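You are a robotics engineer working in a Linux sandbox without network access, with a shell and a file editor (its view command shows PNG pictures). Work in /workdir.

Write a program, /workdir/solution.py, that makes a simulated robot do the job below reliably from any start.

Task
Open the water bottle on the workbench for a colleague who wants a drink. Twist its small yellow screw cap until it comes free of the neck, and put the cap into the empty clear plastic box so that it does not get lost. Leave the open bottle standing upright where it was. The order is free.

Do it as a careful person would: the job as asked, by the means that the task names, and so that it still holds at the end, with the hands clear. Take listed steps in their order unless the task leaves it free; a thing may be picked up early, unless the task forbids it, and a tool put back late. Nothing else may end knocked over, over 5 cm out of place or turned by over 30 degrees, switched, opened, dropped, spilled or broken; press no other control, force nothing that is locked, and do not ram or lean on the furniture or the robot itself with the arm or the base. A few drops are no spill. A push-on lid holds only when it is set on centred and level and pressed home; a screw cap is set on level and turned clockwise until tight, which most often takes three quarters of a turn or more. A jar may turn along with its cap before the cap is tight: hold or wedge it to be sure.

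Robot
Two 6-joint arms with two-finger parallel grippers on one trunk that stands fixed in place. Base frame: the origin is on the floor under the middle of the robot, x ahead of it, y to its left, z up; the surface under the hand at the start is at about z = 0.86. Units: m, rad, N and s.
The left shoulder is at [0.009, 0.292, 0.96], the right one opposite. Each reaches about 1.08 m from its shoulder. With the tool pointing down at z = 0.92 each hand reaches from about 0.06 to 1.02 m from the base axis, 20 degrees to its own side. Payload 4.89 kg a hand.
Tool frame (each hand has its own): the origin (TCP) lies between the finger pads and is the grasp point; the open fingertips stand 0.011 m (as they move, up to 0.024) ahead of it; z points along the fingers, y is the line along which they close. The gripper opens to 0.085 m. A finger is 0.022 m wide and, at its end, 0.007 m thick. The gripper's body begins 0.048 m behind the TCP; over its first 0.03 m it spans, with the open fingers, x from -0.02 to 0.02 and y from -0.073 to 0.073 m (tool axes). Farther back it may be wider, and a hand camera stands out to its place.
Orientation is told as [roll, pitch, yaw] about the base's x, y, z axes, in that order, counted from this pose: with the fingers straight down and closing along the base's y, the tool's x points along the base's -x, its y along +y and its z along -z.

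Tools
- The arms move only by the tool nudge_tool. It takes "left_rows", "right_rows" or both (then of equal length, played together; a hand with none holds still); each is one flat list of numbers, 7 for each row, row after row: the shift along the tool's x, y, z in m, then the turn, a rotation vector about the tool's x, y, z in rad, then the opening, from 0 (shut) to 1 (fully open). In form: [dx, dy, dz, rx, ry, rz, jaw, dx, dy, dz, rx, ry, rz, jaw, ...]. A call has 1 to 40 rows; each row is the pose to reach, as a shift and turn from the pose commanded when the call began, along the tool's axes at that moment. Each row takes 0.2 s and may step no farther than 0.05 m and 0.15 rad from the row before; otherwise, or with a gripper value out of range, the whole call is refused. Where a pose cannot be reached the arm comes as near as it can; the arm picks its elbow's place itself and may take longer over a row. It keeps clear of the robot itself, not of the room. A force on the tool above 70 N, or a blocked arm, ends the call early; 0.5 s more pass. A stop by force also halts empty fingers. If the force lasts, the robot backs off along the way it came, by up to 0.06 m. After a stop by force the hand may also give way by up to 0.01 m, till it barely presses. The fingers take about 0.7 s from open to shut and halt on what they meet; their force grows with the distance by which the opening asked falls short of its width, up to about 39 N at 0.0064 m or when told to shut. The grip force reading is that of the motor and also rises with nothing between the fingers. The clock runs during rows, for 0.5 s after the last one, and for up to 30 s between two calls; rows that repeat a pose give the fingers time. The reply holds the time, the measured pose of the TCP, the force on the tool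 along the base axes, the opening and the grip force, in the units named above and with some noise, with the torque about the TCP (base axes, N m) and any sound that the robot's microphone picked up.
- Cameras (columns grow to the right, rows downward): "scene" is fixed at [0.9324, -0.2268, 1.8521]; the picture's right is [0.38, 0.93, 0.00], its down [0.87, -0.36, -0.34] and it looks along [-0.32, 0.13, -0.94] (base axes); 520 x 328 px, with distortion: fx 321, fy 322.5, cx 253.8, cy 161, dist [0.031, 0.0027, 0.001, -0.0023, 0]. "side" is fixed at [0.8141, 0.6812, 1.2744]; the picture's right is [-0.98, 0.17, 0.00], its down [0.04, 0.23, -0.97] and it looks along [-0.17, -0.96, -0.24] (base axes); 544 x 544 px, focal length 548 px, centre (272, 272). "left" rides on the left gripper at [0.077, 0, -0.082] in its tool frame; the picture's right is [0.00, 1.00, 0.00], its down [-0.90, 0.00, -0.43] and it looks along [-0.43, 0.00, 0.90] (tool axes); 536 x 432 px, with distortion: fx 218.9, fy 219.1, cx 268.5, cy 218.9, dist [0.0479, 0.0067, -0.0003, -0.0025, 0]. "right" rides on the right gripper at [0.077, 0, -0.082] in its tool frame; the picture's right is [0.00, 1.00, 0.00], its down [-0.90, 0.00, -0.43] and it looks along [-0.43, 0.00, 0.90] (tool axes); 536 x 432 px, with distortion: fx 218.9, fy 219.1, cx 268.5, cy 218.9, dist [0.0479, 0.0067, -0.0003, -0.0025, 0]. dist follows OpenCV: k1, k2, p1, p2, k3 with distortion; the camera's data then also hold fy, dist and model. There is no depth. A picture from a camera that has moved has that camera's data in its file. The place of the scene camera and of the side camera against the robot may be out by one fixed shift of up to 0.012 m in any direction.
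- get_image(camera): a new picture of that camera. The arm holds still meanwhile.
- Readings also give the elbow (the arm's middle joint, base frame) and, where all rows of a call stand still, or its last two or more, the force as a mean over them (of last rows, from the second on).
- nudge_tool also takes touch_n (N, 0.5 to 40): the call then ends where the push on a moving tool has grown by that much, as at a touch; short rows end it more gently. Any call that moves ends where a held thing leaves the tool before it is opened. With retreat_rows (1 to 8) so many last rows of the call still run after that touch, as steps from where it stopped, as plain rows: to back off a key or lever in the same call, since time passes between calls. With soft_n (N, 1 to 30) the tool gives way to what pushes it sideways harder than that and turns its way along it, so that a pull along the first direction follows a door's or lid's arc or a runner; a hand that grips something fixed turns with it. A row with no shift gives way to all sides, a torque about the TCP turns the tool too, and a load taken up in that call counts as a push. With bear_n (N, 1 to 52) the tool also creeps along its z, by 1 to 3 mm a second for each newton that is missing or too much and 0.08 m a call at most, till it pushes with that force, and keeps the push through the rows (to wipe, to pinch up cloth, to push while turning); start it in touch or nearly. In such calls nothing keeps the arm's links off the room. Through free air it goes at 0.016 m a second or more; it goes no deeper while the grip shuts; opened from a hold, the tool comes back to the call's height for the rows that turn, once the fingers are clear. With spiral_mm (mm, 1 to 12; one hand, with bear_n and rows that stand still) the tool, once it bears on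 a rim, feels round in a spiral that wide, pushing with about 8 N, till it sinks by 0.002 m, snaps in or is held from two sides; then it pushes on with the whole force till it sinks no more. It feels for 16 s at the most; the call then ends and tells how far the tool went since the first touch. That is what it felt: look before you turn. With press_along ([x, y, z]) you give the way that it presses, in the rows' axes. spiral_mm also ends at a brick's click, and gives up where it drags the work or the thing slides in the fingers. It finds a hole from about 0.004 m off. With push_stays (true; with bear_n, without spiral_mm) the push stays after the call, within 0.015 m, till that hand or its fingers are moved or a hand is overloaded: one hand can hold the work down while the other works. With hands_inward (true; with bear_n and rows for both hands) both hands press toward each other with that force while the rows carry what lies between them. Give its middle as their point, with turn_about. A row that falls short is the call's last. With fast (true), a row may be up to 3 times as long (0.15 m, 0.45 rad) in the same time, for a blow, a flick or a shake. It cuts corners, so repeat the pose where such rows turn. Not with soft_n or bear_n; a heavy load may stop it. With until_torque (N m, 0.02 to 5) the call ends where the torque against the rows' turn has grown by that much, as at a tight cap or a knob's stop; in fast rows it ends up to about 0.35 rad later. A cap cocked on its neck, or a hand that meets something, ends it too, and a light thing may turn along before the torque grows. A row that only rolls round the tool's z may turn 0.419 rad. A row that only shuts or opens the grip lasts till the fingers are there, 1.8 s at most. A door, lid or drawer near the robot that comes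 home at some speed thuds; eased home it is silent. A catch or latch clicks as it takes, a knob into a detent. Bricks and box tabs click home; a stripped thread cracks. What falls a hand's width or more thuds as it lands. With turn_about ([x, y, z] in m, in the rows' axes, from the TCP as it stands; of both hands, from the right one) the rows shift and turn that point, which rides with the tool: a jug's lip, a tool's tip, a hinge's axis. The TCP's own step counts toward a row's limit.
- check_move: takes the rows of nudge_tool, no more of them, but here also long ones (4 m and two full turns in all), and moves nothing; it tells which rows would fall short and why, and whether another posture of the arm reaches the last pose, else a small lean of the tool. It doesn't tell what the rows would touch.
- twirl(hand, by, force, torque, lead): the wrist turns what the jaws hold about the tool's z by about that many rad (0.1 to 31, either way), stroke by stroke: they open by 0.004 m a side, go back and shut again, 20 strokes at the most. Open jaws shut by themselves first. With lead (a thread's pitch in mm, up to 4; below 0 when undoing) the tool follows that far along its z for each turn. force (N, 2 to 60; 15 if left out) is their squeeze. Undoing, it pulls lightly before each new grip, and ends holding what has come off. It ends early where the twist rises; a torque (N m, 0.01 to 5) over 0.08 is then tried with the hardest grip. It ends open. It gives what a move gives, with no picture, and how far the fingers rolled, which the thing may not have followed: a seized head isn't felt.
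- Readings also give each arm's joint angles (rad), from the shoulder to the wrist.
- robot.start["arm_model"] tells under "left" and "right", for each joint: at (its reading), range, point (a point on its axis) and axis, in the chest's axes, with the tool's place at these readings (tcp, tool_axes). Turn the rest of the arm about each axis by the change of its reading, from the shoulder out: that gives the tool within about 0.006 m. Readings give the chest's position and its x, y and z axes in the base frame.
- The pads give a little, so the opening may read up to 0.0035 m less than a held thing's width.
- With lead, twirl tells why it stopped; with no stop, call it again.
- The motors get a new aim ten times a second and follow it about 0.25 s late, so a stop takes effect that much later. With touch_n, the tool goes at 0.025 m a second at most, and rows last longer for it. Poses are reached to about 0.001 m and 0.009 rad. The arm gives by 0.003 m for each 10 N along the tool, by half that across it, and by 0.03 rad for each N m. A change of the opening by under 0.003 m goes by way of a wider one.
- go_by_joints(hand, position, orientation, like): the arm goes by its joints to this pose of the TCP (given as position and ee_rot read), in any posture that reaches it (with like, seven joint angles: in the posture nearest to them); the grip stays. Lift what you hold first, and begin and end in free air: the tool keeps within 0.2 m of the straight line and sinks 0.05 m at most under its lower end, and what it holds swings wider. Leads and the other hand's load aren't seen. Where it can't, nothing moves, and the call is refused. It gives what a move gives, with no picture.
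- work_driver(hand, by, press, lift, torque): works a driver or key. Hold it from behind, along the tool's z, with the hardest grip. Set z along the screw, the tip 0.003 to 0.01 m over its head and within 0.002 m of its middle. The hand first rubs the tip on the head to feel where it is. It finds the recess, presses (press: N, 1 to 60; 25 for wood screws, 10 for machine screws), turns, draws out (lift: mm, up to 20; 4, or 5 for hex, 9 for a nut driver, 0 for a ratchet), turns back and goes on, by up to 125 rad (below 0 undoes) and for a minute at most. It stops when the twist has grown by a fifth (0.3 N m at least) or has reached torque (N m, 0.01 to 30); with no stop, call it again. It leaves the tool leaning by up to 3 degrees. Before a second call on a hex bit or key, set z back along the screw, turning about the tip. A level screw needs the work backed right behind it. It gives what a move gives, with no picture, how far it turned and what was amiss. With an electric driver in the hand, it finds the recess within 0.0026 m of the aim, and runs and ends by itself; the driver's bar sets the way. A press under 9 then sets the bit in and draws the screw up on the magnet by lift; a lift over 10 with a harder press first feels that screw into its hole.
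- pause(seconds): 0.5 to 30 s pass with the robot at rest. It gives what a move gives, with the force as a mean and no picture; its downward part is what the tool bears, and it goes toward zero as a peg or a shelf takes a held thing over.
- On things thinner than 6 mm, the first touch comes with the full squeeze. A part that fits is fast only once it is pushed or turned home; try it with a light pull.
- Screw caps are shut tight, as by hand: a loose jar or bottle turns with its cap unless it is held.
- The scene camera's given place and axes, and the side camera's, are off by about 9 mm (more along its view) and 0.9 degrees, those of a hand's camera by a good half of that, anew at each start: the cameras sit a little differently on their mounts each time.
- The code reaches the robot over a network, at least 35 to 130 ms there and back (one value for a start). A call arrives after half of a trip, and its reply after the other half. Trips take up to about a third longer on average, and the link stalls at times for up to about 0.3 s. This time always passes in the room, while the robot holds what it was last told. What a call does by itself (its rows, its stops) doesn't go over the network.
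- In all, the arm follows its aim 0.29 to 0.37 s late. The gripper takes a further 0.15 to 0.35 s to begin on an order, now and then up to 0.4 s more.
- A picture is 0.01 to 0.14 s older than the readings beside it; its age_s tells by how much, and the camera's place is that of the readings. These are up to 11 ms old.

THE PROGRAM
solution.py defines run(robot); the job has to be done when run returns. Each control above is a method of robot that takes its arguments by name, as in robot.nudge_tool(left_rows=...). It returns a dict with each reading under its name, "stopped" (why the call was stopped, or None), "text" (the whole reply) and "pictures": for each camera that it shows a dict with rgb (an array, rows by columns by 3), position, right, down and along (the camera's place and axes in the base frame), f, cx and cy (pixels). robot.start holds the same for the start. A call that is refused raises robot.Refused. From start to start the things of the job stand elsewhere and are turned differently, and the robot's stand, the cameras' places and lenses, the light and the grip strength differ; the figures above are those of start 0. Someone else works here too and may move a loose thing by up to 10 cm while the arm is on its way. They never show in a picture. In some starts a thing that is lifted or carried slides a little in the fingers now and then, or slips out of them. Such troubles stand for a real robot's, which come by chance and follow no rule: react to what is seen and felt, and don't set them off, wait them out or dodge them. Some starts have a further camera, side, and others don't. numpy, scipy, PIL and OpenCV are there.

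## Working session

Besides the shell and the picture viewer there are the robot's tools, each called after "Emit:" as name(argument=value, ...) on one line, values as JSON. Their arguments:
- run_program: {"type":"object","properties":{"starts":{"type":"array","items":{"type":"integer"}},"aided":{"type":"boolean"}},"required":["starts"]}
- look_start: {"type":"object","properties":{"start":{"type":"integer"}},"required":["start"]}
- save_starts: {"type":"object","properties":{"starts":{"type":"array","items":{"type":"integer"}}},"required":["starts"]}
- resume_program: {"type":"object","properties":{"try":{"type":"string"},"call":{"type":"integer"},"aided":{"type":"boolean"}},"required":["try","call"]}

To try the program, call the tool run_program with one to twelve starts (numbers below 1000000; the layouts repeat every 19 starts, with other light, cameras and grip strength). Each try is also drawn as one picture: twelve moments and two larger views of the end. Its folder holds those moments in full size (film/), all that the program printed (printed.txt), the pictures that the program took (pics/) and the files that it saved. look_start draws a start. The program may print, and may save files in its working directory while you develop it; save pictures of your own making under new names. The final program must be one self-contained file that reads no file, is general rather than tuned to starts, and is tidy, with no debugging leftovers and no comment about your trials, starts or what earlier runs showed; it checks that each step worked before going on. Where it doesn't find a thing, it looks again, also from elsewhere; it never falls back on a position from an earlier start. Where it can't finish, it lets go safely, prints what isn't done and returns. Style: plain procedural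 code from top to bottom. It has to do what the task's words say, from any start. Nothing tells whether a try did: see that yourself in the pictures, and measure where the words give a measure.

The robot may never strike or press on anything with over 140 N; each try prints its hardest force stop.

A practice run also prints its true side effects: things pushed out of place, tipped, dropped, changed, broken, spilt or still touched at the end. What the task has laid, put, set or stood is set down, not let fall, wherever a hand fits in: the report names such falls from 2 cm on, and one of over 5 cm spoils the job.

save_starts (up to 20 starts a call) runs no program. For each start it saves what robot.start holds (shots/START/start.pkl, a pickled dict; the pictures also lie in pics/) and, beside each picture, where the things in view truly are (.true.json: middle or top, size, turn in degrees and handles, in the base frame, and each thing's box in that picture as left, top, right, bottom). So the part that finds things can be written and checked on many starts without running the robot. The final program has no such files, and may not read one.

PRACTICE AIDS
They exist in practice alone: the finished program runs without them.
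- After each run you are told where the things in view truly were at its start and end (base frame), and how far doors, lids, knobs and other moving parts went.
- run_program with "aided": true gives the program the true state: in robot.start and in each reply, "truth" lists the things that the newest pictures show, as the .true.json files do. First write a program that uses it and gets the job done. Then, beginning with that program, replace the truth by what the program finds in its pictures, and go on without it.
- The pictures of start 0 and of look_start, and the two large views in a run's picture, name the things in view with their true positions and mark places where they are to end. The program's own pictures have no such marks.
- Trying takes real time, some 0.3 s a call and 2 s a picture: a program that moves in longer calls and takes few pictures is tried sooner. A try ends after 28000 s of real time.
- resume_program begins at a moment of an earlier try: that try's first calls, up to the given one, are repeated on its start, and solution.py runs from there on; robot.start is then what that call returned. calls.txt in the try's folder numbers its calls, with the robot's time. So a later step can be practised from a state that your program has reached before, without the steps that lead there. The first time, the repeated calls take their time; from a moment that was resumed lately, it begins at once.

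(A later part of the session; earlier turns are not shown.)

View /workdir/m1.png

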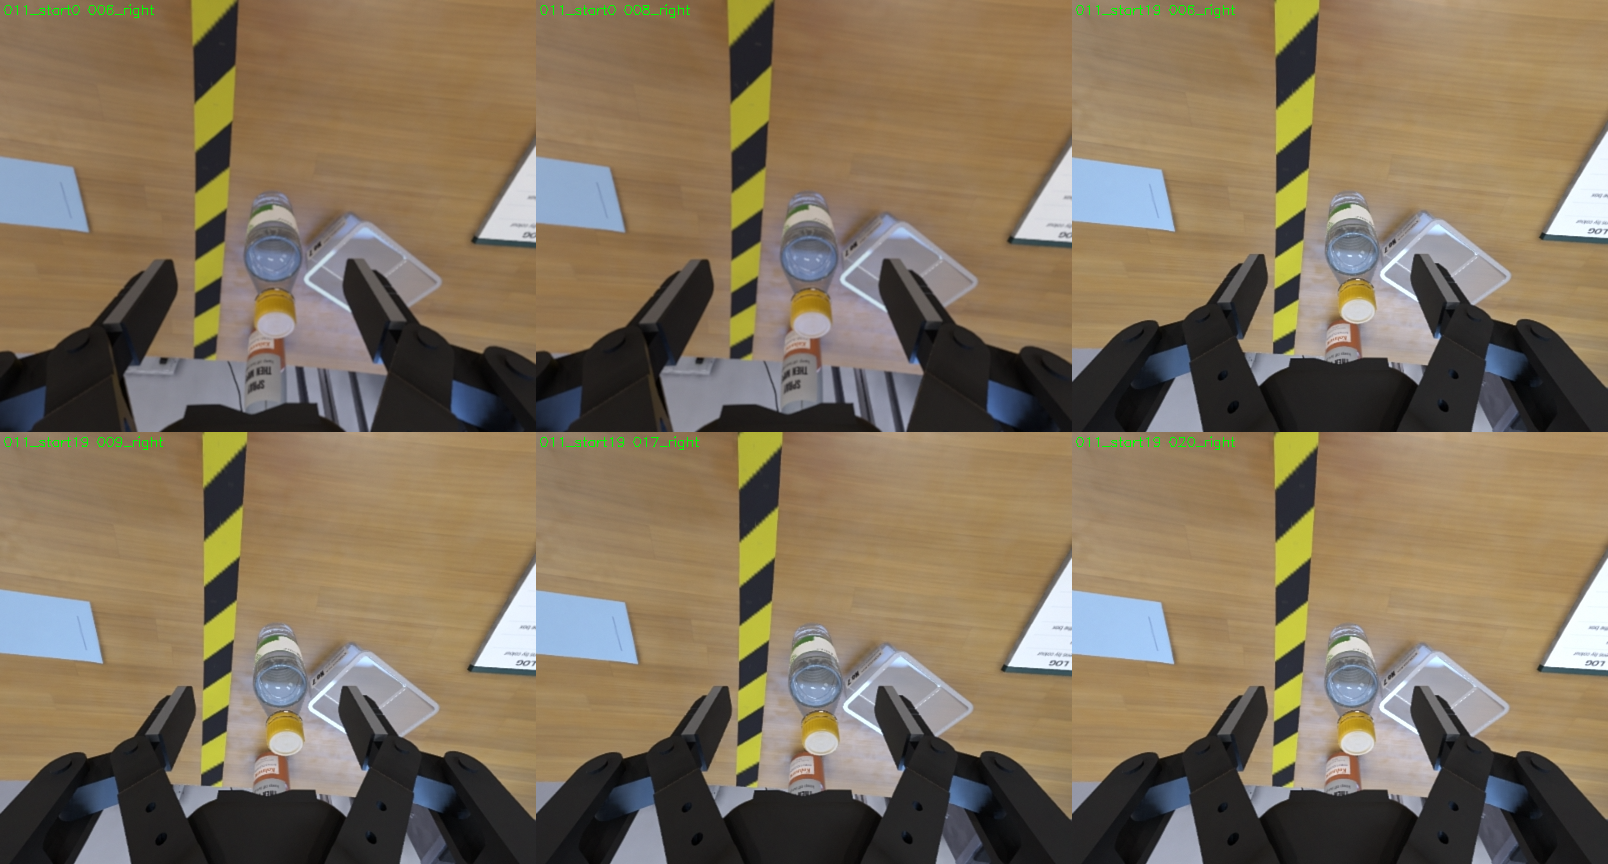

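```bash
cd /workdir && cat build.sh && cat p0.py p1.py && cat inj_far.py
```

```text
cd /workdir; cat p0.py p1.py p2.py p3.py > lib.py
if [ "$1" = final ]; then cp lib.py solution.py; else cat lib.py dev.py $1 > solution.py; fi
"""Open the water bottle and lay its cap into the empty clear box.

One hand holds the bottle from the side while the other unscrews the cap from above.
A pose is [x, y, z, lean x, lean y, yaw]: the tool points down, is turned by yaw about
the vertical, and then leans its fingers toward (lean x, lean y) by that vector's length.
"""
from itertools import chain

import cv2
import numpy as np
from scipy.spatial.transform import Rotation

HANDS = ("left", "right")
DOWN = np.diag([-1.0, 1.0, -1.0])
UP = np.array([0, 0, 1.0, 0, 0, 0])
FULL_OPEN, PICK_OPEN, RELEASE_OPEN, SHUT_TIPS = 0.085, 0.058, 0.044, 0.024
HAND_CAMERA = np.array([0.077, 0, -0.082])
MAST = np.array([-0.06, 0.0])
PARK = {"left": np.array([0.38, 0.5, 1.27, 0, 0, 0]), "right": np.array([0.38, -0.5, 1.27, 0, 0, 0])}

TABLE = 0.86
WORK_MIDDLE, WORK_RADIUS = np.array([0.65, 0.0]), 0.62
BOTTLE_RADIUS, CAP_TOP = 0.032, TABLE + 0.216
CAP_RADIUS, CAP_HEIGHT, COLLAR_HEIGHT = 0.0152, 0.013, 0.006
COLLAR_LEVEL = CAP_TOP - CAP_HEIGHT - COLLAR_HEIGHT / 2
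BOX_HALF, BOX_HEIGHT, BOX_FLOOR, RIM_WIDTH = np.array([0.066, 0.087]), 0.066, 0.002, 0.008

HOLD_HEIGHT, HOLD_LEAN = TABLE + 0.11, np.radians(65)
GRIP_OVER_CAP = 0.011
CAP_AHEAD = GRIP_OVER_CAP + CAP_HEIGHT / 2


class Trouble(Exception):
    """A step did not work out."""


# ---------------------------------------------------------------- pictures

def unit(vector):
    return vector / np.linalg.norm(vector)


def lens(picture):
    matrix = np.array([[picture["f"], 0, picture["cx"]], [0, picture.get("fy", picture["f"]), picture["cy"]], [0, 0, 1]])
    axes = np.array([picture["right"], picture["down"], picture["along"]])
    return matrix, np.array(picture.get("dist", np.zeros(5)), float), axes


def to_pixels(picture, points):
    matrix, (k1, k2, p1, p2, k3), axes = lens(picture)
    local = (points - picture["position"]) @ axes.T
    depth = np.maximum(local[..., 2], 1e-3)
    x, y = np.clip(local[..., 0] / depth, -3, 3), np.clip(local[..., 1] / depth, -3, 3)
    r = x * x + y * y
    gain = 1 + r * (k1 + r * (k2 + r * k3))
    u = x * gain + 2 * p1 * x * y + p2 * (r + 2 * x * x)
    v = y * gain + 2 * p2 * x * y + p1 * (r + 2 * y * y)
    return (np.stack([u, v], -1) * np.diag(matrix)[:2] + matrix[:2, 2] - 0.5).astype(np.float32)


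def to_level(picture, pixel, z):
    matrix, dist, axes = lens(picture)
    ray = np.append(cv2.undistortPoints(np.array([[pixel]], float) + 0.5, matrix, dist), 1) @ axes
    return picture["position"] + ray * (z - picture["position"][2]) / min(ray[2], -1e-3)


def against_wood(picture):
    rgb = cv2.GaussianBlur(picture["rgb"].astype(np.float32), (0, 0), 0.6)
    r, g, b = cv2.split(rgb)
    wood = (r > 70) & (r > 1.08 * g) & (g > 1.1 * b) & (b > 0.4 * r)
    return rgb / np.median(rgb[wood] if wood.any() else rgb.reshape(-1, 3) + 1, axis=0)


def middle_of(outline):
    m = cv2.moments(outline)
    return np.array([m["m10"], m["m01"]]) / max(m["m00"], 1e-6)


def cap_outline(picture, middle, height):
    a = np.linspace(0, 2 * np.pi, 24, endpoint=False)
    ring = CAP_RADIUS * np.column_stack([np.cos(a), np.sin(a), 0 * a])
    half = np.array([0, 0, height / 2])
    return cv2.convexHull(to_pixels(picture, middle + np.vstack([ring + half, ring - half])))


def yellow_blobs(yellow, red, bright, clipped):
    """The pixels (column, row) of each yellow patch, cut out by many limits. A glaring top counts as yellow too."""
    masks = [(yellow > least) & (red > least_red) & (red < 1.25)
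             for least in (0.12, 0.22, 0.35, 0.5) for least_red in (0.7, 0.84, 0.92, 1.0)]
    masks += [((red > 0.88) | clipped) & (((yellow > 0.22) & (red < 1.25)) | ((bright > least) & (red < 1.1) & (yellow > -0.5)))
              for least in (1.12, 1.25)]
    for mask in masks:
        mask = cv2.morphologyEx(mask.astype(np.uint8), cv2.MORPH_OPEN, np.ones((2, 2), np.uint8))
        _, labels, stats, _ = cv2.connectedComponentsWithStats(mask, connectivity=4)
        for k in 1 + np.flatnonzero((stats[1:, 4] > 20) & (stats[1:, 4] < 9000)):
            x, y, w, h, _ = stats[k]
            yield np.argwhere(labels[y:y + h, x:x + w] == k)[:, ::-1] + [x, y]


def cap_sightings(picture, top, height):
    """Yellow patches shaped like a cap whose top is at this level: (score, [x, y]), the best first."""
    r, g, b = cv2.split(against_wood(picture))
    yellow, red, clipped = g - b, r / np.maximum(g, 0.05), picture["rgb"][..., 0] > 247
    found = []
    for pixels in yellow_blobs(yellow, red, r, clipped):
        inside = pixels[:, 1], pixels[:, 0]
        depth = np.percentile(yellow[inside], 80)
        blob = cv2.convexHull(np.vstack([pixels + d for d in ((.4, 0), (-.4, 0), (0, .4), (0, -.4))]).astype(np.float32))
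        seen = middle_of(blob)
        place = to_level(picture, seen, top - height / 2)
        if depth < 0.1 or np.hypot(place[0], place[1]) > 1.3:
            continue
        place = to_level(picture, 2 * seen - middle_of(cap_outline(picture, place, height)), top - height / 2)
        outline = cap_outline(picture, place, height)
        shared, size = cv2.intersectConvexConvex(blob, outline)[0], cv2.contourArea(blob)
        fit = shared / (size + cv2.contourArea(outline) - shared) * min(1.0, len(pixels) / size / 0.85)
        shaded = ~clipped[inside]
        hue = np.median(red[inside][shaded] if shaded.mean() > 0.15 else red[inside])
        ring = (seen + 1.4 * (outline - seen)).astype(np.float32)
        around = cv2.remap(yellow, ring[..., 0], ring[..., 1], cv2.INTER_LINEAR, borderValue=2)
        found.append((fit * np.interp(hue, [0.8, 0.94, 1.15, 1.25], [0.6, 1, 1, 0.6]) * np.interp(depth, [0.1, 0.35], [0.6, 1])
                      * np.interp(np.mean(around > 0.6 * depth), [0.25, 0.6], [1, 0.6]), place[:2]))
    kept = []
    for score, place in sorted(found, key=lambda sighting: -sighting[0]):
        if score > 0.3 and all(np.linalg.norm(place - p) > 0.02 for _, p in kept):
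            kept.append((score, place))
    return kept


def match_rim(picture, tones, around, reach, step, yaws, empty):
    n = int((reach + 0.125) / step)
    u, v = np.meshgrid(np.arange(-n, n + 1) * step, np.arange(-n, n + 1) * step)
    pixels = to_pixels(picture, np.dstack([around[0] + u, around[1] + v, np.full(u.shape, TABLE + BOX_HEIGHT)]))
    level = cv2.remap(tones, pixels[..., 0], pixels[..., 1], cv2.INTER_LINEAR)
    blue = cv2.GaussianBlur(np.log(level[..., 2] + 0.1), (0, 0), 0.0012 / step)
    dark = (level[..., 1] < 0.62).astype(np.float32)
    half = np.rint((BOX_HALF - RIM_WIDTH / 2) / step).astype(int)
    off = int(round(RIM_WIDTH / step))
    within = np.hypot(u, v) < reach
    best = (0.0, np.array([*around, 0.0]))
    for yaw in yaws:
        spin = cv2.getRotationMatrix2D((n, n), np.degrees(yaw), 1)
        turned = cv2.warpAffine(blue, spin, blue.shape)
        score = 0
        for axis in (0, 1):
            length = 2 * (half[1 - axis] - off) + 1
            for sign in (1, -1):
                outer = turned - np.roll(turned, -sign * off, 1 - axis)
                inner = turned - np.roll(turned, sign * off, 1 - axis)
                ridge = np.clip(np.minimum(outer / 0.15, inner / 0.06), 0, 1) * (turned > 0)
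                ridge = np.maximum(ridge, 0.8 * cv2.dilate(ridge, np.ones((3, 1) if axis else (1, 3))))
                side = cv2.blur(ridge, (length, 1) if axis else (1, length))
                score = score + np.roll(np.sqrt(np.maximum(side, 0)), -sign * half[axis], 1 - axis) / 4
        score = score ** 2 * within
        if empty:
            filled = cv2.blur(cv2.warpAffine(dark, spin, dark.shape), tuple(int(k) for k in 2 * (half - off) + 1))
            score = score * np.clip(1.2 - filled / 0.05, 0, 1)
        row, column = np.unravel_index(score.argmax(), score.shape)
        if score[row, column] > best[0]:
            place = cv2.invertAffineTransform(spin) @ [column, row, 1]
            best = (score[row, column], np.array([*(around + (place - n) * step), yaw]))
    return best


def box_sighting(picture, around, reach, empty):
    """The best match for the box's rim: (score, [x, y, yaw]). The camera may sit a little nearer or farther than told."""
    tones = against_wood(picture)
    _, box = match_rim(picture, tones, around, reach, 0.00412, np.radians(np.arange(0, 180, 5)), empty)
    sight = unit(np.array([*box[:2], TABLE + BOX_HEIGHT]) - picture["position"])
    yaws = box[2] + np.radians(np.arange(-6, 7, 1.5))
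    return max((match_rim({**picture, "position": picture["position"] + nearer * sight}, tones, box[:2], 0.015, 0.00206, yaws, empty)
                for nearer in (0, -0.005, 0.005, -0.01, 0.01)), key=lambda match: match[0])
_ph = plan_hover
def plan_hover(arm, bottle):
    return _ph({**arm, "fore": arm["fore"] - 0.06}, bottle)
```

```bash
cd /workdir && cat p2.py
```

```text
# ---------------------------------------------------------------- arm geometry and planning

def other(hand):
    return HANDS[1 - HANDS.index(hand)]


def heading(angle):
    return np.stack([np.cos(angle), np.sin(angle)], -1)


def bearing_to(arm, place):
    return np.arctan2(place[1] - arm["base"][1], place[0] - arm["base"][0])


def axes_of(poses):
    zero = 0 * poses[..., 0]
    lean = Rotation.from_rotvec(np.stack([poses[..., 4], -poses[..., 3], zero], -1))
    yaw = Rotation.from_rotvec(np.stack([zero, zero, poses[..., 5]], -1))
    return (lean * yaw).as_matrix() @ DOWN


def arm_sizes(start, hand):
    model = start["arm_model"][hand]
    chest = np.array(start["chest position"])
    points, axes = np.array(model["point"]) + chest, np.array(model["axis"])
    link = (points[6] - points[5]) @ axes[5]
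    wrist = points[5] + link * axes[5]
    return {"base": points[0], "link": abs(link),
            "upper": np.linalg.norm(np.cross(points[3] - points[1], axes[1])),
            "fore": np.linalg.norm(np.cross(points[4] - points[3], axes[1])),
            "tool": np.linalg.norm(model["tcp"] + chest - wrist),
            "side": (wrist - points[0]) @ axes[1], "shoulder": (points[1] - points[0]) @ axes[1]}


def hand_balls(width):
    """Balls (x, y, z, radius) in the tool frame that fill the gripper, its housing and its camera."""
    pad = width / 2 + 0.002
    half = np.array([[0, pad, 0.011, 0.011], [0, pad + 0.002, -0.004, 0.011], [0, pad + 0.013, -0.024, 0.016],
                     [0, pad / 2 + 0.034, -0.046, 0.015], [0, 0.055, -0.068, 0.015], [0, 0.015, -0.065, 0.022],
                     [-0.04, 0.012, -0.09, 0.021]])
    return np.vstack([half, half * [1, -1, 1, 1], [0.083, 0, -0.091, 0.022], [0.052, 0, -0.105, 0.012]])


def arm_shape(arm, poses, width=FULL_OPEN):
    """For each pose: balls that fill arm and hand, the ease of the pose (below 0: out of reach) and the wrist's roll."""
    poses = np.atleast_2d(poses)
    axes = axes_of(poses)
    tcp, along = poses[:, :3], axes[:, :, 2]
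    wrist = tcp - arm["tool"] * along
    out = wrist - arm["base"]
    swing = np.arctan2(out[:, 1], out[:, 0]) - np.arcsin(np.clip(arm["side"] / np.hypot(out[:, 0], out[:, 1]), -1, 1))
    ahead = np.column_stack([heading(swing), 0 * swing])
    across = np.cross([0, 0, 1], ahead)
    link = np.cross(along, across)
    bend = np.linalg.norm(link, axis=1)
    link /= bend[:, None] + 1e-9
    knuckle = wrist - arm["link"] * link
    fore_end = knuckle - arm["side"] * across
    far, high = np.sum((fore_end - arm["base"]) * ahead, 1), fore_end[:, 2] - arm["base"][2]
    span = np.hypot(far, high)
    rise = np.arctan2(high, far) + np.arccos(
        np.clip((span ** 2 + arm["upper"] ** 2 - arm["fore"] ** 2) / (2 * span * arm["upper"]), -1, 1))
    elbow = arm["base"] + arm["upper"] * (np.cos(rise)[:, None] * ahead + np.sin(rise)[:, None] * [0, 0, 1])
    roll = np.arctan2(-np.sum(axes[:, :, 1] * link, 1), -np.sum(axes[:, :, 0] * link, 1))
    ease = np.min([arm["upper"] + arm["fore"] - 0.004 - span, far - 0.17, 0.2 * (bend - 0.35), 0.1 * (2.9 - abs(roll))], 0)
    shoulder = arm["shoulder"] * across
    rods = [(arm["base"] + 0 * shoulder, arm["base"] + shoulder, 0.07, 2), (arm["base"] + shoulder, elbow + shoulder, 0.06, 6),
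            (elbow, fore_end, 0.046, 11), (fore_end - 0.2 * shoulder, knuckle, 0.044, 5),
            (knuckle - 0.025 * link, wrist, 0.044, 4), (wrist - 0.025 * along, tcp - 0.11 * along, 0.042, 5)]
    hand = hand_balls(width)
    centres = [a + (b - a) * t for a, b, _, n in rods for t in np.linspace(0, 1, n)] + [tcp + axes @ b for b in hand[:, :3]]
    radii = [r for _, _, r, n in rods for _ in range(n)] + list(hand[:, 3])
    balls = np.dstack([np.stack(centres, 1), np.broadcast_to(radii, (len(poses), len(radii)))])
    return balls, ease, roll, swing


def within_roll(arm, pose):
    """The same pose, with its yaw counted so that the wrist can turn there."""
    _, _, roll, swing = arm_shape(arm, pose)
    return np.append(pose[:5], pose[5] - 2 * np.pi * np.round((pose[5] - swing[0] - roll[0]) / (2 * np.pi)))


def gap_between(balls, fixed):
    distance = np.linalg.norm(balls[..., None, :3] - fixed[..., None, :, :3], axis=-1)
    return (distance - balls[..., None, 3] - fixed[..., None, :, 3]).min((-1, -2))


def gap_to_robot(balls, other_arm):
    mast = np.linalg.norm(balls[..., :2] - MAST, axis=-1) - 0.035 - balls[..., 3]
    return np.min([mast.min(-1), gap_between(balls[:, 24:], balls[:, :8]), gap_between(balls, other_arm)], 0)


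def out_of_box(points, box):
    """How far points lie outside the middle line of the box's rim, seen from above."""
    offset = points[..., :2] - box[:2]
    local = np.stack([offset @ heading(box[2]), offset @ heading(box[2] + np.pi / 2)], -1)
    beyond = abs(local) - (BOX_HALF - RIM_WIDTH / 2 - 0.01)
    return np.linalg.norm(np.maximum(beyond, 0), axis=-1) + np.minimum(beyond.max(-1), 0) - 0.01


def gap_to_box(balls, box):
    aside = np.maximum(abs(out_of_box(balls, box)) - RIM_WIDTH / 2, 0)
    return (np.hypot(aside, np.maximum(balls[..., 2] - TABLE - BOX_HEIGHT, 0)) - balls[..., 3]).min(-1)


def gap_to_bottle(balls, bottle):
    radius = np.interp(balls[..., 2] - balls[..., 3] / 2, [CAP_TOP - 0.07, CAP_TOP - 0.025], [BOTTLE_RADIUS, 0.018])
    aside = np.maximum(np.linalg.norm(balls[..., :2] - bottle, axis=-1) - radius, 0)
    return (np.hypot(aside, np.maximum(balls[..., 2] - CAP_TOP, 0)) - balls[..., 3]).min(-1)


def gap_to_table(balls):
    return (balls[:, 8:, 2] - balls[:, 8:, 3]).min(-1) - TABLE


def steps_along(poses, step=0.035):
    way = []
    for a, b in zip(poses, poses[1:]):
        angle = np.linalg.norm(b[3:5] - a[3:5]) + abs(b[5] - a[5])
        count = int(np.ceil(max(np.linalg.norm(b[:3] - a[:3]) / step, angle / 0.12, 1)))
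        way.extend(np.linspace(a, b, count + 1)[1:])
    return np.array(way)


def plan_route(job, hand, start, goal, other_arm):
    """The shortest way with good room to spare: straight, or by one point between. None if there is none."""
    def room(poses):
        balls, ease, _, _ = arm_shape(job["arms"][hand], poses, job["now"][hand + "_opening"])
        gaps = [gap_to_robot(balls, other_arm), gap_to_table(balls), np.full(len(balls), 0.03)]
        gaps += [gap_to_bottle(balls, job["bottle"])] if job["bottle"] is not None else []
        gaps += [gap_to_box(balls, job["box"])] if job["box"] is not None else []
        return np.min(gaps), ease.min()

    wanted, least_ease = room(np.array([start, goal]))
    routes = [[start, goal]]
    for share in (0, 0.25, 0.5, 0.75, 1):
        for turned in (0, 0.5, 1):
            for dx, dy in ((0, 0), (-0.12, 0), (0, 0.12), (0, -0.12), (0.12, 0)):
                for dz in (0, 0.06, 0.14):
                    xy = start[:2] + share * (goal[:2] - start[:2]) + [dx, dy]
                    via = [*xy, max(start[2], goal[2]) + dz, *(start[3:] + turned * (goal[3:] - start[3:]))]
                    routes.append([start, np.array(via), goal])
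    routes.sort(key=lambda route: np.linalg.norm(np.diff(route, axis=0) * [1, 1, 1, 0.1, 0.1, 0.05], axis=1).sum())
    best = (min(0.012, wanted - 0.002), None)
    for route in routes:
        gap, ease = room(steps_along(route, 0.02))
        if ease > min(least_ease, 0) - 0.002 and gap > best[0]:
            best = (gap, route[1:])
            if gap > wanted - 0.002:
                break
    return best[1]


def plan_hover(arm, bottle):
    """The upright pose over the cap, as high as the arm reaches; short of the cap if it does not reach that far."""
    inward = -heading(bearing_to(arm, bottle))
    for height, short in [(h, 0) for h in (0.06, 0.05, 0.04)] + [(0.035, s) for s in np.arange(0, 0.3, 0.005)]:
        pose = np.array([*(bottle + short * inward), CAP_TOP + height, 0, 0, 0])
        pose[5] = arm_shape(arm, pose)[3][0]
        if arm_shape(arm, pose)[1][0] > 0:
            break
    return pose


def reaches_cap(job, hand):
    return np.allclose(plan_hover(job["arms"][hand], job["bottle"])[:2], job["bottle"])


def hold_way(bottle, bearing):
    """Three poses that lead to the hold: aloft, before the bottle, and around it."""
    hold = np.array([*bottle, HOLD_HEIGHT, *(HOLD_LEAN * heading(bearing)), bearing])
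    back = np.append(-axes_of(hold)[:, 2], np.zeros(3))
    return [hold + 0.15 * back + 0.13 * UP, hold + 0.09 * back, hold + 0.004 * back]


def plan_hold(job, holder):
    """The best bearing from which to hold the bottle under the other hand: (merit, bearing), or None."""
    arm, bottle = job["arms"][holder], job["bottle"]
    hover = plan_hover(job["arms"][other(holder)], bottle)
    sweep = [[*hover[:2], z, 0, 0, yaw] for z in (hover[2], CAP_TOP + GRIP_OVER_CAP) for yaw in np.arange(12) * np.pi / 6]
    swept = arm_shape(job["arms"][other(holder)], np.array(sweep))[0]
    above = np.vstack([swept[0, :-16], swept[12, :-16], swept[:, -2]])
    natural = bearing_to(arm, bottle)
    options = []
    for bearing in natural + np.radians(np.arange(-100, 101, 5)):
        balls, ease, _, _ = arm_shape(arm, steps_along(hold_way(bottle, bearing)))
        gap = min(gap_to_robot(balls, above).min(), gap_to_box(balls, job["box"]).min(), gap_to_table(balls).min())
        if gap > 0.012 and ease.min() > 0:
            options.append((min(gap, ease.min() + 0.015, 0.04) - 0.012 * abs(bearing - 0.7 * natural), bearing))
    for merit, bearing in sorted(options, reverse=True):
        if plan_route(job, holder, PARK[holder], within_roll(arm, hold_way(bottle, bearing)[0]), swept[0]):
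            return merit, bearing
    return None


def above_of(pose, height):
    """The pose from which a low pose is approached, halfway between straight down and along the fingers."""
    way = [0, 0, 1] - axes_of(pose)[..., 2]
    return pose + np.concatenate([height * way / way[..., 2:], 0 * way], -1)


def rim_hides(box, spots, cameras):
    """Whether the box's rim or wall lies between these cameras and these spots on the bench."""
    crossing = spots + (cameras[:, :2] - spots) * BOX_HEIGHT / (cameras[:, 2:] - TABLE)
    return out_of_box(crossing, box) * np.sign(out_of_box(spots, box)) < 0.015


def plan_low(job, hand, spots, picking):
    """The best pose for setting the cap down on one of the spots (the first is preferred) or for picking it up there:
    (merit, pose), or None."""
    arm, width = job["arms"][hand], PICK_OPEN if picking else RELEASE_OPEN
    other_arm = arm_shape(job["arms"][other(hand)], PARK[other(hand)])[0][0]
    yaws = bearing_to(arm, spots[0]) + np.radians(np.arange(-180, 180, 15))
    best = None
    for lean in np.radians(np.arange(0, 51, 5)):
        if best is not None and best[0] > 0.026 - 0.02 * lean:
            break
        leans = lean * heading(np.radians(np.arange(0, 360 if lean else 1, 20)))
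        z = TABLE + BOX_FLOOR + CAP_HEIGHT / 2 * np.cos(lean) + CAP_RADIUS * np.sin(lean)
        poses = np.array([[*spot, z, *tilt, yaw] for spot in spots for tilt in leans for yaw in yaws])
        targets, axes = poses[:, :2].copy(), axes_of(poses)
        poses[:, :3] -= CAP_AHEAD * axes[:, :, 2]
        camera_low, finger_low = np.maximum(-axes[:, 2, 0], 0), abs(axes[:, 2, 1])
        merit = -0.02 * (lean + camera_low) - 0.01 * finger_low - 0.05 * np.linalg.norm(targets - spots[0], axis=1)
        if picking:
            poses[:, :2] += 0.007 * axes[:, :2, 2]
            merit -= 0.005 * rim_hides(job["box"], targets, above_of(poses, 0.1)[:, :3] + axes @ HAND_CAMERA)
        keep = np.flatnonzero(finger_low < (0.12 if picking else 0.45))
        room = np.full(len(poses), 0.028)
        for height in (0.1, 0, 0.03, 0.06):
            if len(keep):
                balls, ease, roll, _ = arm_shape(arm, above_of(poses[keep], height), width)
                gap = np.minimum(gap_to_box(balls, job["box"]) + 0.012, gap_to_bottle(balls, job["bottle"]))
                room[keep] = np.minimum(room[keep], gap)
                merit[keep] -= 0.0003 * abs(roll)
                keep = keep[(ease > 0) & (gap > 0.015)]
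        merit += room
        for k in keep[np.argsort(-merit[keep])][:40]:
            if best is None or merit[k] > best[0]:
                balls = arm_shape(arm, np.array([poses[k], above_of(poses[k], 0.1)]), width)[0]
                if gap_to_robot(balls, other_arm).min() > 0.02:
                    best = (merit[k], poses[k])
    return best


def plan_pick(job, hand, place):
    return plan_low(job, hand, [place], True)


def plan_put(job, hand):
    box = job["box"]
    return plan_low(job, hand, [box[:2] + u * heading(box[2]) + v * heading(box[2] + np.pi / 2)
                                for u in (0, -0.02, 0.02) for v in (0, -0.02, 0.02, -0.04, 0.04)], False)


def choose_twister(job):
    """The hand that is to unscrew the cap: it should reach cap and box, and leave the other room to hold the bottle."""
    options = []
    for hand in HANDS:
        hover, hold = plan_hover(job["arms"][hand], job["bottle"]), plan_hold(job, other(hand))
        short = np.linalg.norm(hover[:2] - job["bottle"])
        if hold and short < 0.12:
            put = plan_put(job, hand)
            options.append((hold[0] + (put[0] if put else -0.1) + 0.3 * hover[2] - 50 * short, hand))
    if not options:
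        raise Trouble("the two hands cannot both reach the bottle")
    return max(options)[1]
```

```bash
cd /workdir && cat p3.py
```

```text
# ---------------------------------------------------------------- moving

def measured(job, hand):
    now = job["now"]
    return np.array(now[hand + "_position"]), Rotation.from_euler("xyz", now[hand + "_ee_rot"]).as_matrix() @ DOWN


def pose_of(job, hand):
    position, axes = measured(job, hand)
    flat = np.hypot(axes[0, 2], axes[1, 2])
    pose = np.array([*position, *(axes[:2, 2] / max(flat, 1e-9) * np.arctan2(flat, -axes[2, 2])), 0])
    rest = axes_of(pose).T @ axes
    pose[5] = np.arctan2(rest[0, 1], rest[0, 0])
    return within_roll(job["arms"][hand], pose)


def move(job, hand, goals, step=0.035, **guards):
    """Move straight from goal to goal. Returns why the move ended early, or None."""
    poses = [pose_of(job, hand)] + [within_roll(job["arms"][hand], goal) for goal in goals]
    way = np.vstack([steps_along(poses, step), poses[-1]])
    for part in np.array_split(way, int(np.ceil(len(way) / 40))):
        position, axes = measured(job, hand)
        rows = np.column_stack([(part[:, :3] - position) @ axes, Rotation.from_matrix(axes.T @ axes_of(part)).as_rotvec(),
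                                np.full(len(part), job["jaws"][hand] / FULL_OPEN)])
        job["now"] = job["robot"].nudge_tool(**{hand + "_rows": rows.ravel().tolist()}, **guards)
        if job["now"]["stopped"]:
            return job["now"]["stopped"]
    return None


def go(job, hand, goals, step=0.035):
    """Move through free air and check the arrival. Returns False if the hand lost what it carried."""
    carrying = holds_cap(job, hand)
    for remaining in (goals, goals[-1:]):
        stopped = move(job, hand, remaining, step)
        if carrying and not holds_cap(job, hand):
            return False
        off = np.linalg.norm(measured(job, hand)[0] - goals[-1][:3])
        if off < 0.002 or off > 0.02:
            break
    if off > 0.008:
        raise Trouble(f"the {hand} hand did not get where it should ({stopped})")
    return True


def travel(job, hand, goal):
    """Go to the goal by a planned route; the other hand is parked first if it is in the way."""
    for may_park in (True, False):
        other_arm = arm_shape(job["arms"][other(hand)], pose_of(job, other(hand)))[0][0]
        start, goal = pose_of(job, hand), within_roll(job["arms"][hand], goal)
        if np.allclose(start, goal, atol=0.008):
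            return True
        route = plan_route(job, hand, start, goal, other_arm)
        if route:
            return go(job, hand, route)
        if may_park and job["holder"] is None and not np.allclose(goal[:3], PARK[hand][:3]):
            travel(job, other(hand), PARK[other(hand)])
    raise Trouble(f"there is no free way for the {hand} hand")


def set_jaw(job, hand, width):
    job["jaws"][hand] = width
    job["now"] = job["robot"].nudge_tool(**{hand + "_rows": [0, 0, 0, 0, 0, 0, width / FULL_OPEN]})
    return job["now"][hand + "_opening"]


def holds_cap(job, hand):
    return job["jaws"][hand] == 0 and 0.008 < job["now"][hand + "_opening"] < 0.04


# ---------------------------------------------------------------- looking

def look(job, camera):
    picture = job["robot"].get_image(camera=camera)["pictures"][camera]
    if camera in HANDS:
        return {**picture, "position": picture["position"] + measured(job, camera)[1] @ job["camera shift"][camera]}
    return picture


def views(job):
    """Pictures of the bench: first as things stand, then with the arms aside, then from over the bench."""
    for camera in ("scene", *HANDS):
        yield look(job, camera)
    for hand in HANDS:
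        travel(job, hand, PARK[hand])
    yield look(job, "scene")
    for hand, side in zip(HANDS, (1, -1)):
        for x, z, lean, yaw in ((0.5, 1.3, 0, 0), (0.72, 1.25, 0.3, 0), (0.72, 1.25, 0.3, 1.6), (0.72, 1.25, 0.3, -1.6)):
            travel(job, hand, np.array([x, 0.1 * side, z, lean, 0, yaw * side]))
            yield look(job, hand)
        travel(job, hand, PARK[hand])


def find_bottle(job, refuted=()):
    for picture in views(job):
        for score, place in cap_sightings(picture, CAP_TOP, CAP_HEIGHT + COLLAR_HEIGHT):
            if score > 0.7 and np.linalg.norm(place) < 1.05 and all(np.linalg.norm(place - p) > 0.02 for p in refuted):
                job["bottle"] = place
                return
    raise Trouble("the bottle was not found")


def find_box(job):
    for picture in views(job):
        score, box = box_sighting(picture, WORK_MIDDLE, WORK_RADIUS, True)
        if score > 0.6:
            job["box"] = box
            return
    raise Trouble("the empty box was not found")


def box_moved(job, picture, least):
    """Take over the box's place if the picture shows it farther off than least. None: it does not show the box."""
    score, box = box_sighting(picture, job["box"][:2], 0.15, False)
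    shift, turn = np.linalg.norm(box[:2] - job["box"][:2]), abs(np.sin(box[2] - job["box"][2]))
    if score < (0.7 if shift > 0.04 or turn > 0.25 else 0.55):
        return None
    if shift > least or turn > 0.1:
        job["box"] = box
        return True
    return False


def cap_on_bottle(job, picture):
    """Where the picture shows the cap on the bottle, near its last known place, or None."""
    for score, place in cap_sightings(picture, CAP_TOP, CAP_HEIGHT + COLLAR_HEIGHT):
        if score > 0.6 and np.linalg.norm(place - job["bottle"]) < 0.15:
            return place
    return None


def gauge_cap(job, hand):
    """Look at the cap with the wrist rolled four ways. The camera's mounting error turns with the wrist and the cap
    does not, which gives both. Returns whether the looks agree."""
    hover = plan_hover(job["arms"][hand], job["bottle"])
    looks = []
    for roll in (2.3, 0.8, -0.8, -2.3):
        go(job, hand, [hover + [0, 0, 0, 0, 0, roll]])
        picture = look(job, hand)
        place = cap_on_bottle(job, picture)
        if place is not None:
            looks.append((picture, measured(job, hand)[1][:, :2], place))
    for left_out in range(-1, len(looks)):
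        used = [one for k, one in enumerate(looks) if k != left_out]
        if len(used) >= 3:
            matrix = np.vstack([np.hstack([np.eye(2), -axes[:2]]) for _, axes, _ in used])
            seen = np.hstack([place for _, _, place in used])
            fit = np.linalg.lstsq(matrix, seen, rcond=None)[0]
            if abs(matrix @ fit - seen).max() < 0.0015 and np.linalg.norm(fit[2:]) < 0.025:
                job["bottle"] = fit[:2]
                job["camera shift"][hand] += [*fit[2:], 0]
                for picture, axes, _ in used:
                    box_moved(job, {**picture, "position": picture["position"] + axes @ fit[2:]}, 0.004)
                return True
    return False


def gauge_camera(job, hand):
    """Correct this hand's camera, across its line of sight, by the cap on the bottle, whose place is well known."""
    picture = look(job, hand)
    place = cap_on_bottle(job, picture)
    if place is not None:
        sight = unit(np.array([*job["bottle"], CAP_TOP - (CAP_HEIGHT + COLLAR_HEIGHT) / 2]) - picture["position"])
        error = np.append(job["bottle"] - place, 0)
        error -= (error @ sight) * sight
        if np.linalg.norm(error) < 0.02:
            job["camera shift"][hand] += error @ measured(job, hand)[1]


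def bottle_stays(job, twister):
    place = cap_on_bottle(job, look(job, twister))
    return place is not None and np.linalg.norm(place - job["bottle"]) < 0.004


def collar_seen(job, picture):
    """Whether a picture from the side shows the yellow collar where the neck of the upright bottle has to be."""
    collar = np.array([*job["bottle"], COLLAR_LEVEL])
    column, row = to_pixels(picture, collar)
    reach = 0.025 * picture["f"] / np.linalg.norm(collar - picture["position"])
    r, g, b = cv2.split(against_wood(picture))
    rows, columns = np.nonzero((g - b > 0.1 * g) & (r > 0.85 * g) & (r < 1.25 * g))
    return np.count_nonzero(np.hypot(columns - column, rows - row) < reach) > 15


def loose_caps(job, picture):
    """Sightings of the cap lying on the bench or in the box. The bottle's collar does not count."""
    to_collar = np.array([*job["bottle"], COLLAR_LEVEL]) - picture["position"]
    return [(score, place) for score, place in cap_sightings(picture, TABLE + CAP_HEIGHT, CAP_HEIGHT)
            if np.linalg.norm(unit(np.append(place, TABLE) - picture["position"]) - unit(to_collar)) * np.linalg.norm(to_collar) > 0.02]


def bare_spots(job):
    """Places on bare wood, clear of bottle and box, the nearest to the way between the two first."""
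    picture = look(job, "scene")
    r, g, b = cv2.split(against_wood(picture))
    bare = ((abs(r / (g + 0.01) - 1) < 0.12) & (abs(b / (g + 0.01) - 1.05) < 0.25) & (abs(g - 1) < 0.4)).astype(np.float32)
    steps = np.arange(-0.07, 0.071, 0.01)
    patch = np.array([[x, y, TABLE] for x in steps for y in steps])[None]
    spots = []
    for x in np.arange(0.4, 0.85, 0.03):
        for y in np.arange(-0.3, 0.31, 0.03):
            pixels = to_pixels(picture, patch + [x, y, 0])
            spot = np.array([x, y])
            if (cv2.remap(bare, pixels[..., 0], pixels[..., 1], cv2.INTER_NEAREST).mean() > 0.95
                    and np.linalg.norm(spot - job["bottle"]) > 0.13 and out_of_box(spot, job["box"]) > 0.09):
                spots.append(spot)
    return sorted(spots, key=lambda spot: np.linalg.norm(spot - job["bottle"]) + np.linalg.norm(spot - job["box"][:2]))


# ---------------------------------------------------------------- the steps of the job

def take_hold(job, holder):
    """Close the holding hand round the bottle, checking from above on the way that the bottle is still there."""
    twister, hold = other(holder), plan_hold(job, holder)
    if hold is None:
        return False
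    way = hold_way(job["bottle"], hold[1])
    travel(job, holder, way[0])
    gauge_camera(job, holder)
    if box_moved(job, look(job, "scene"), 0.04) or not bottle_stays(job, twister):
        return False
    job["holder"] = holder
    go(job, holder, way[1:2], 0.02)
    if bottle_stays(job, twister):
        go(job, holder, way[2:], 0.01)
        if bottle_stays(job, twister):
            set_jaw(job, holder, 2 * BOTTLE_RADIUS + 0.006)
            if abs(set_jaw(job, holder, 0) - 2 * BOTTLE_RADIUS) < 0.009:
                return True
    leave_bottle(job)
    return False


def shift_bottle(job, shift):
    """Lift the held bottle just off the bench and stand it down again this far away."""
    holder = job["holder"]
    start = pose_of(job, holder)
    goal = start + [*shift, 0, 0, 0, 0]
    go(job, holder, [start + 0.006 * UP, goal + 0.006 * UP], 0.005)
    move(job, holder, [goal - 0.002 * UP], 0.002, touch_n=7)
    job["bottle"], job["bottle shift"] = job["bottle"] + shift, job["bottle shift"] + shift


def bring_within_reach(job, twister):
    """Have the holding hand bring the bottle near enough for the other, along a way that is clear of the box."""
    arm = job["arms"][twister]
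    for length in np.arange(0.02, 0.16, 0.01):
        for turn in (0, 0.4, -0.4, 0.8, -0.8):
            shift = -length * heading(bearing_to(arm, job["bottle"]) + turn)
            way = pose_of(job, job["holder"]) + np.linspace(0, 1, 8)[:, None] * [*shift, 0, 0, 0, 0]
            balls, ease, _, _ = arm_shape(job["arms"][job["holder"]], way)
            if (plan_hover(arm, job["bottle"] + shift)[2] > CAP_TOP + 0.045 and ease.min() > 0
                    and gap_to_box(balls, job["box"]).min() > 0.008 and out_of_box(way, job["box"]).min() > BOTTLE_RADIUS + 0.015):
                return shift_bottle(job, shift)
    raise Trouble("the cap is out of reach")


def leave_bottle(job):
    """Stand the bottle where it was, open the hand gently and draw it back. Returns whether the bottle is seen to stand."""
    holder = job["holder"]
    if job["bottle shift"].any():
        shift_bottle(job, -job["bottle shift"])
    if job["jaws"][holder] == 0:
        set_jaw(job, holder, 2 * BOTTLE_RADIUS + 0.003)
        set_jaw(job, holder, FULL_OPEN)
    pose = pose_of(job, holder)
    along = axes_of(pose)[:, 2]
    hold = pose[:3] + along * (HOLD_HEIGHT - pose[2]) / along[2]
    way = hold_way(hold[:2], pose[5])
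    go(job, holder, way[1:2], 0.015)
    stands = collar_seen(job, look(job, holder))
    go(job, holder, way[:1], 0.025)
    job["holder"] = None
    return stands


def hold_bottle(job):
    """Bring one hand over the cap and the other round the bottle. Returns the upper hand."""
    refuted = []
    for _ in range(8):
        twister = choose_twister(job)
        travel(job, other(twister), PARK[other(twister)])
        travel(job, twister, plan_hover(job["arms"][twister], job["bottle"]))
        place = cap_on_bottle(job, look(job, twister))
        if place is None:
            refuted.append(job["bottle"])
            find_bottle(job, refuted[1:])
            continue
        moved = np.linalg.norm(place - job["bottle"]) > 0.025
        job["bottle"] = place
        if moved or not gauge_cap(job, twister):
            continue
        if (reaches_cap(job, twister) or choose_twister(job) == twister) and take_hold(job, other(twister)):
            return twister
    raise Trouble("the bottle could not be taken hold of")


def unscrew(job, hand):
    """Feel for the cap's top, take it by its rim and turn it off. Ends with the cap lifted clear of the neck."""
    for attempt in range(5):
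        if attempt or not bottle_stays(job, hand):
            gauge_cap(job, hand)
        if not reaches_cap(job, hand):
            bring_within_reach(job, hand)
            continue
        over = plan_hover(job["arms"][hand], job["bottle"])
        go(job, hand, [over])
        set_jaw(job, hand, 0)
        touched = move(job, hand, [over + (CAP_TOP + SHUT_TIPS - 0.01 - over[2]) * UP], 0.003, touch_n=3)
        top = measured(job, hand)[0][2] - SHUT_TIPS
        go(job, hand, [over + (top + SHUT_TIPS + 0.006 - over[2]) * UP])
        set_jaw(job, hand, 0.048)
        if touched and abs(top - CAP_TOP) < 0.012:
            blocked = move(job, hand, [over + (top + GRIP_OVER_CAP - over[2]) * UP], 0.005, touch_n=6)
            if not blocked and abs(set_jaw(job, hand, 0) - 2 * CAP_RADIUS) < 0.006:
                job["now"] = job["robot"].twirl(hand=hand, by=-13.0, force=40, torque=2.0, lead=-3.0)
                set_jaw(job, hand, 0)
                pose = pose_of(job, hand)
                caught = move(job, hand, [pose + (over[2] - pose[2]) * UP], 0.005, touch_n=8)
                if not caught or job["now"][hand + "_opening"] < 0.008:
                    return
        set_jaw(job, hand, 0.06)
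        pose = pose_of(job, hand)
        go(job, hand, [pose + (over[2] - pose[2]) * UP])
    raise Trouble("the cap does not come off")


def set_down(job, hand, pose):
    """From above the pose, lower the cap until it rests, and let go only then. Returns whether it was set down."""
    move(job, hand, [above_of(pose, -0.008)], 0.005, touch_n=4)
    rests = measured(job, hand)[0][2] - pose[2] < 0.016 and holds_cap(job, hand)
    if rests:
        set_jaw(job, hand, RELEASE_OPEN)
    go(job, hand, [above_of(pose, 0.1)], 0.015)
    return rests


def grip_lying_cap(job, hand, pose):
    """Feel for the surface on both sides of the cap, shut the fingers just clear of it, and rise again."""
    go(job, hand, [above_of(pose, 0.1)])
    move(job, hand, [above_of(pose, -0.014)], 0.005, touch_n=4)
    height = measured(job, hand)[0][2] - pose[2]
    if height < 0.02:
        go(job, hand, [above_of(pose, height + 0.002 + 0.0033 * np.cos(np.linalg.norm(pose[3:5])))])
        set_jaw(job, hand, 0)
        if not holds_cap(job, hand):
            set_jaw(job, hand, PICK_OPEN)
    go(job, hand, [above_of(pose, 0.1)], 0.015)


def pick_up(job, place, well_seen):
    """Try to pick up the cap that lies about here, with the hand that can best bring it to the box.
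    Returns that hand, or None if neither can get there."""
    options = []
    for hand in HANDS:
        pick, put = plan_pick(job, hand, place), plan_put(job, hand)
        if pick:
            options.append((pick[0] + (put[0] if put else -0.1), hand, pick[1]))
    if not options:
        return None
    _, hand, pose = max(options, key=lambda option: option[0])
    travel(job, other(hand), PARK[other(hand)])
    set_jaw(job, hand, PICK_OPEN)
    for _ in range(4):
        travel(job, hand, above_of(pose, 0.1))
        picture = look(job, hand)
        box_shifted = box_moved(job, picture, 0.006)
        near = [(score, p) for score, p in loose_caps(job, picture) if np.linalg.norm(p - place) < (0.13 if score > 0.65 else 0.04)]
        if not near:
            break
        score, seen = near[0]
        shift = np.zeros(2) if well_seen and score < 0.75 else seen - place
        place, well_seen = place + shift, well_seen or score > 0.75
        if np.linalg.norm(shift) < 0.006 and not box_shifted:
            grip_lying_cap(job, hand, pose + [*shift, 0, 0, 0, 0])
            break
        pick = plan_pick(job, hand, place)
        if pick is None:
            break
        pose = pick[1]
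    return hand


def lay_aside(job, hand):
    """Set the cap down on a bare spot of the bench that both hands reach."""
    for spot in bare_spots(job)[:60]:
        plans = [plan_pick(job, h, spot) for h in (hand, other(hand))]
        if all(plan and plan[0] > 0.02 for plan in plans):
            if travel(job, hand, above_of(plans[0][1], 0.1)):
                set_down(job, hand, plans[0][1])
            return


def put_in_box(job, hand):
    """Carry the cap over the box, look where the box is now, and set the cap on its floor. Returns whether it did."""
    found_again = False
    for _ in range(5):
        put = plan_put(job, hand)
        if put is None or not travel(job, hand, above_of(put[1], 0.1)):
            return False
        moved = box_moved(job, look(job, hand), 0.004)
        if moved is None and not found_again:
            find_box(job)
            found_again = True
        elif not moved:
            return set_down(job, hand, put[1])
    return False


def find_loose_cap(job, hand, missed):
    """Where the cap lies and whether it was seen well, or None. Places at which two tries have failed are passed over."""
    if job["jaws"][hand] == 0:
        set_jaw(job, hand, PICK_OPEN)
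    for picture in chain([look(job, hand)], views(job)):
        close_by = picture["position"][2] < TABLE + 0.4
        for score, place in loose_caps(job, picture):
            if score > 0.62 and sum(np.linalg.norm(place - p) < 0.02 for p in missed) < 2:
                box_moved(job, picture, 0.004 if close_by else 0.04)
                return place, close_by and score > 0.75
    return None


def open_bottle(job):
    """Hold the bottle, take its cap off and let the bottle go. Returns the hand that took the cap."""
    twister = hold_bottle(job)
    unscrew(job, twister)
    job["cap off"] = True
    job["bottle stands"] = leave_bottle(job)
    travel(job, other(twister), PARK[other(twister)])
    return twister


def stow_cap(job, hand):
    """Get the cap into the box: hand it over by the bench if the other hand has more room, fetch it if it slips."""
    set_in, missed = False, []
    for _ in range(20):
        if holds_cap(job, hand):
            box_moved(job, look(job, "scene"), 0.04)
            own, others = plan_put(job, hand), plan_put(job, other(hand))
            if not own and not others:
                raise Trouble("the box is out of reach")
            if others and (not own or own[0] < min(0.01, others[0] - 0.004)):
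                lay_aside(job, hand)
            set_in, missed = holds_cap(job, hand) and put_in_box(job, hand), []
            continue
        sighting = find_loose_cap(job, hand, missed)
        if sighting is None:
            print("The cap is not seen on the bench; it may have fallen back onto the neck.")
            hand = open_bottle(job)
            continue
        inside = out_of_box(sighting[0], job["box"]) < -0.01
        if inside and (set_in or len(missed) > 1):
            return
        hand, set_in = pick_up(job, *sighting) or hand, False
        missed.append(sighting[0])
    raise Trouble("the cap could not be brought into the box")


def let_go(job):
    """Leave everything at rest and the hands clear."""
    for hand in HANDS:
        if hand != job["holder"] and not holds_cap(job, hand):
            set_jaw(job, hand, PICK_OPEN)
    if job["holder"]:
        leave_bottle(job)
    for hand in HANDS:
        if holds_cap(job, hand):
            travel(job, other(hand), PARK[other(hand)])
            lay_aside(job, hand)
    for hand in HANDS:
        travel(job, hand, PARK[hand])


def run(robot):
    job = {"robot": robot, "now": robot.start, "arms": {hand: arm_sizes(robot.start, hand) for hand in HANDS},
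           "jaws": {hand: FULL_OPEN for hand in HANDS}, "camera shift": {hand: np.zeros(3) for hand in HANDS},
           "bottle": None, "bottle shift": np.zeros(2), "box": None, "holder": None, "cap off": False, "bottle stands": False}
    try:
        find_bottle(job)
        find_box(job)
        stow_cap(job, open_bottle(job))
        if job["bottle stands"]:
            print("Done: the bottle stands open and its cap lies in the box.")
        else:
            print("Not done: the cap lies in the box, but the bottle was not seen standing in its place.")
    except (Trouble, robot.Refused) as trouble:
        state = "the cap is off but" if job["cap off"] else "the bottle is not open and the cap is"
        print(f"Not done: {state} not in the box ({trouble}).")
    try:
        let_go(job)
    except (Trouble, robot.Refused) as trouble:
        print(f"The hands could not be moved aside: {trouble}")
```

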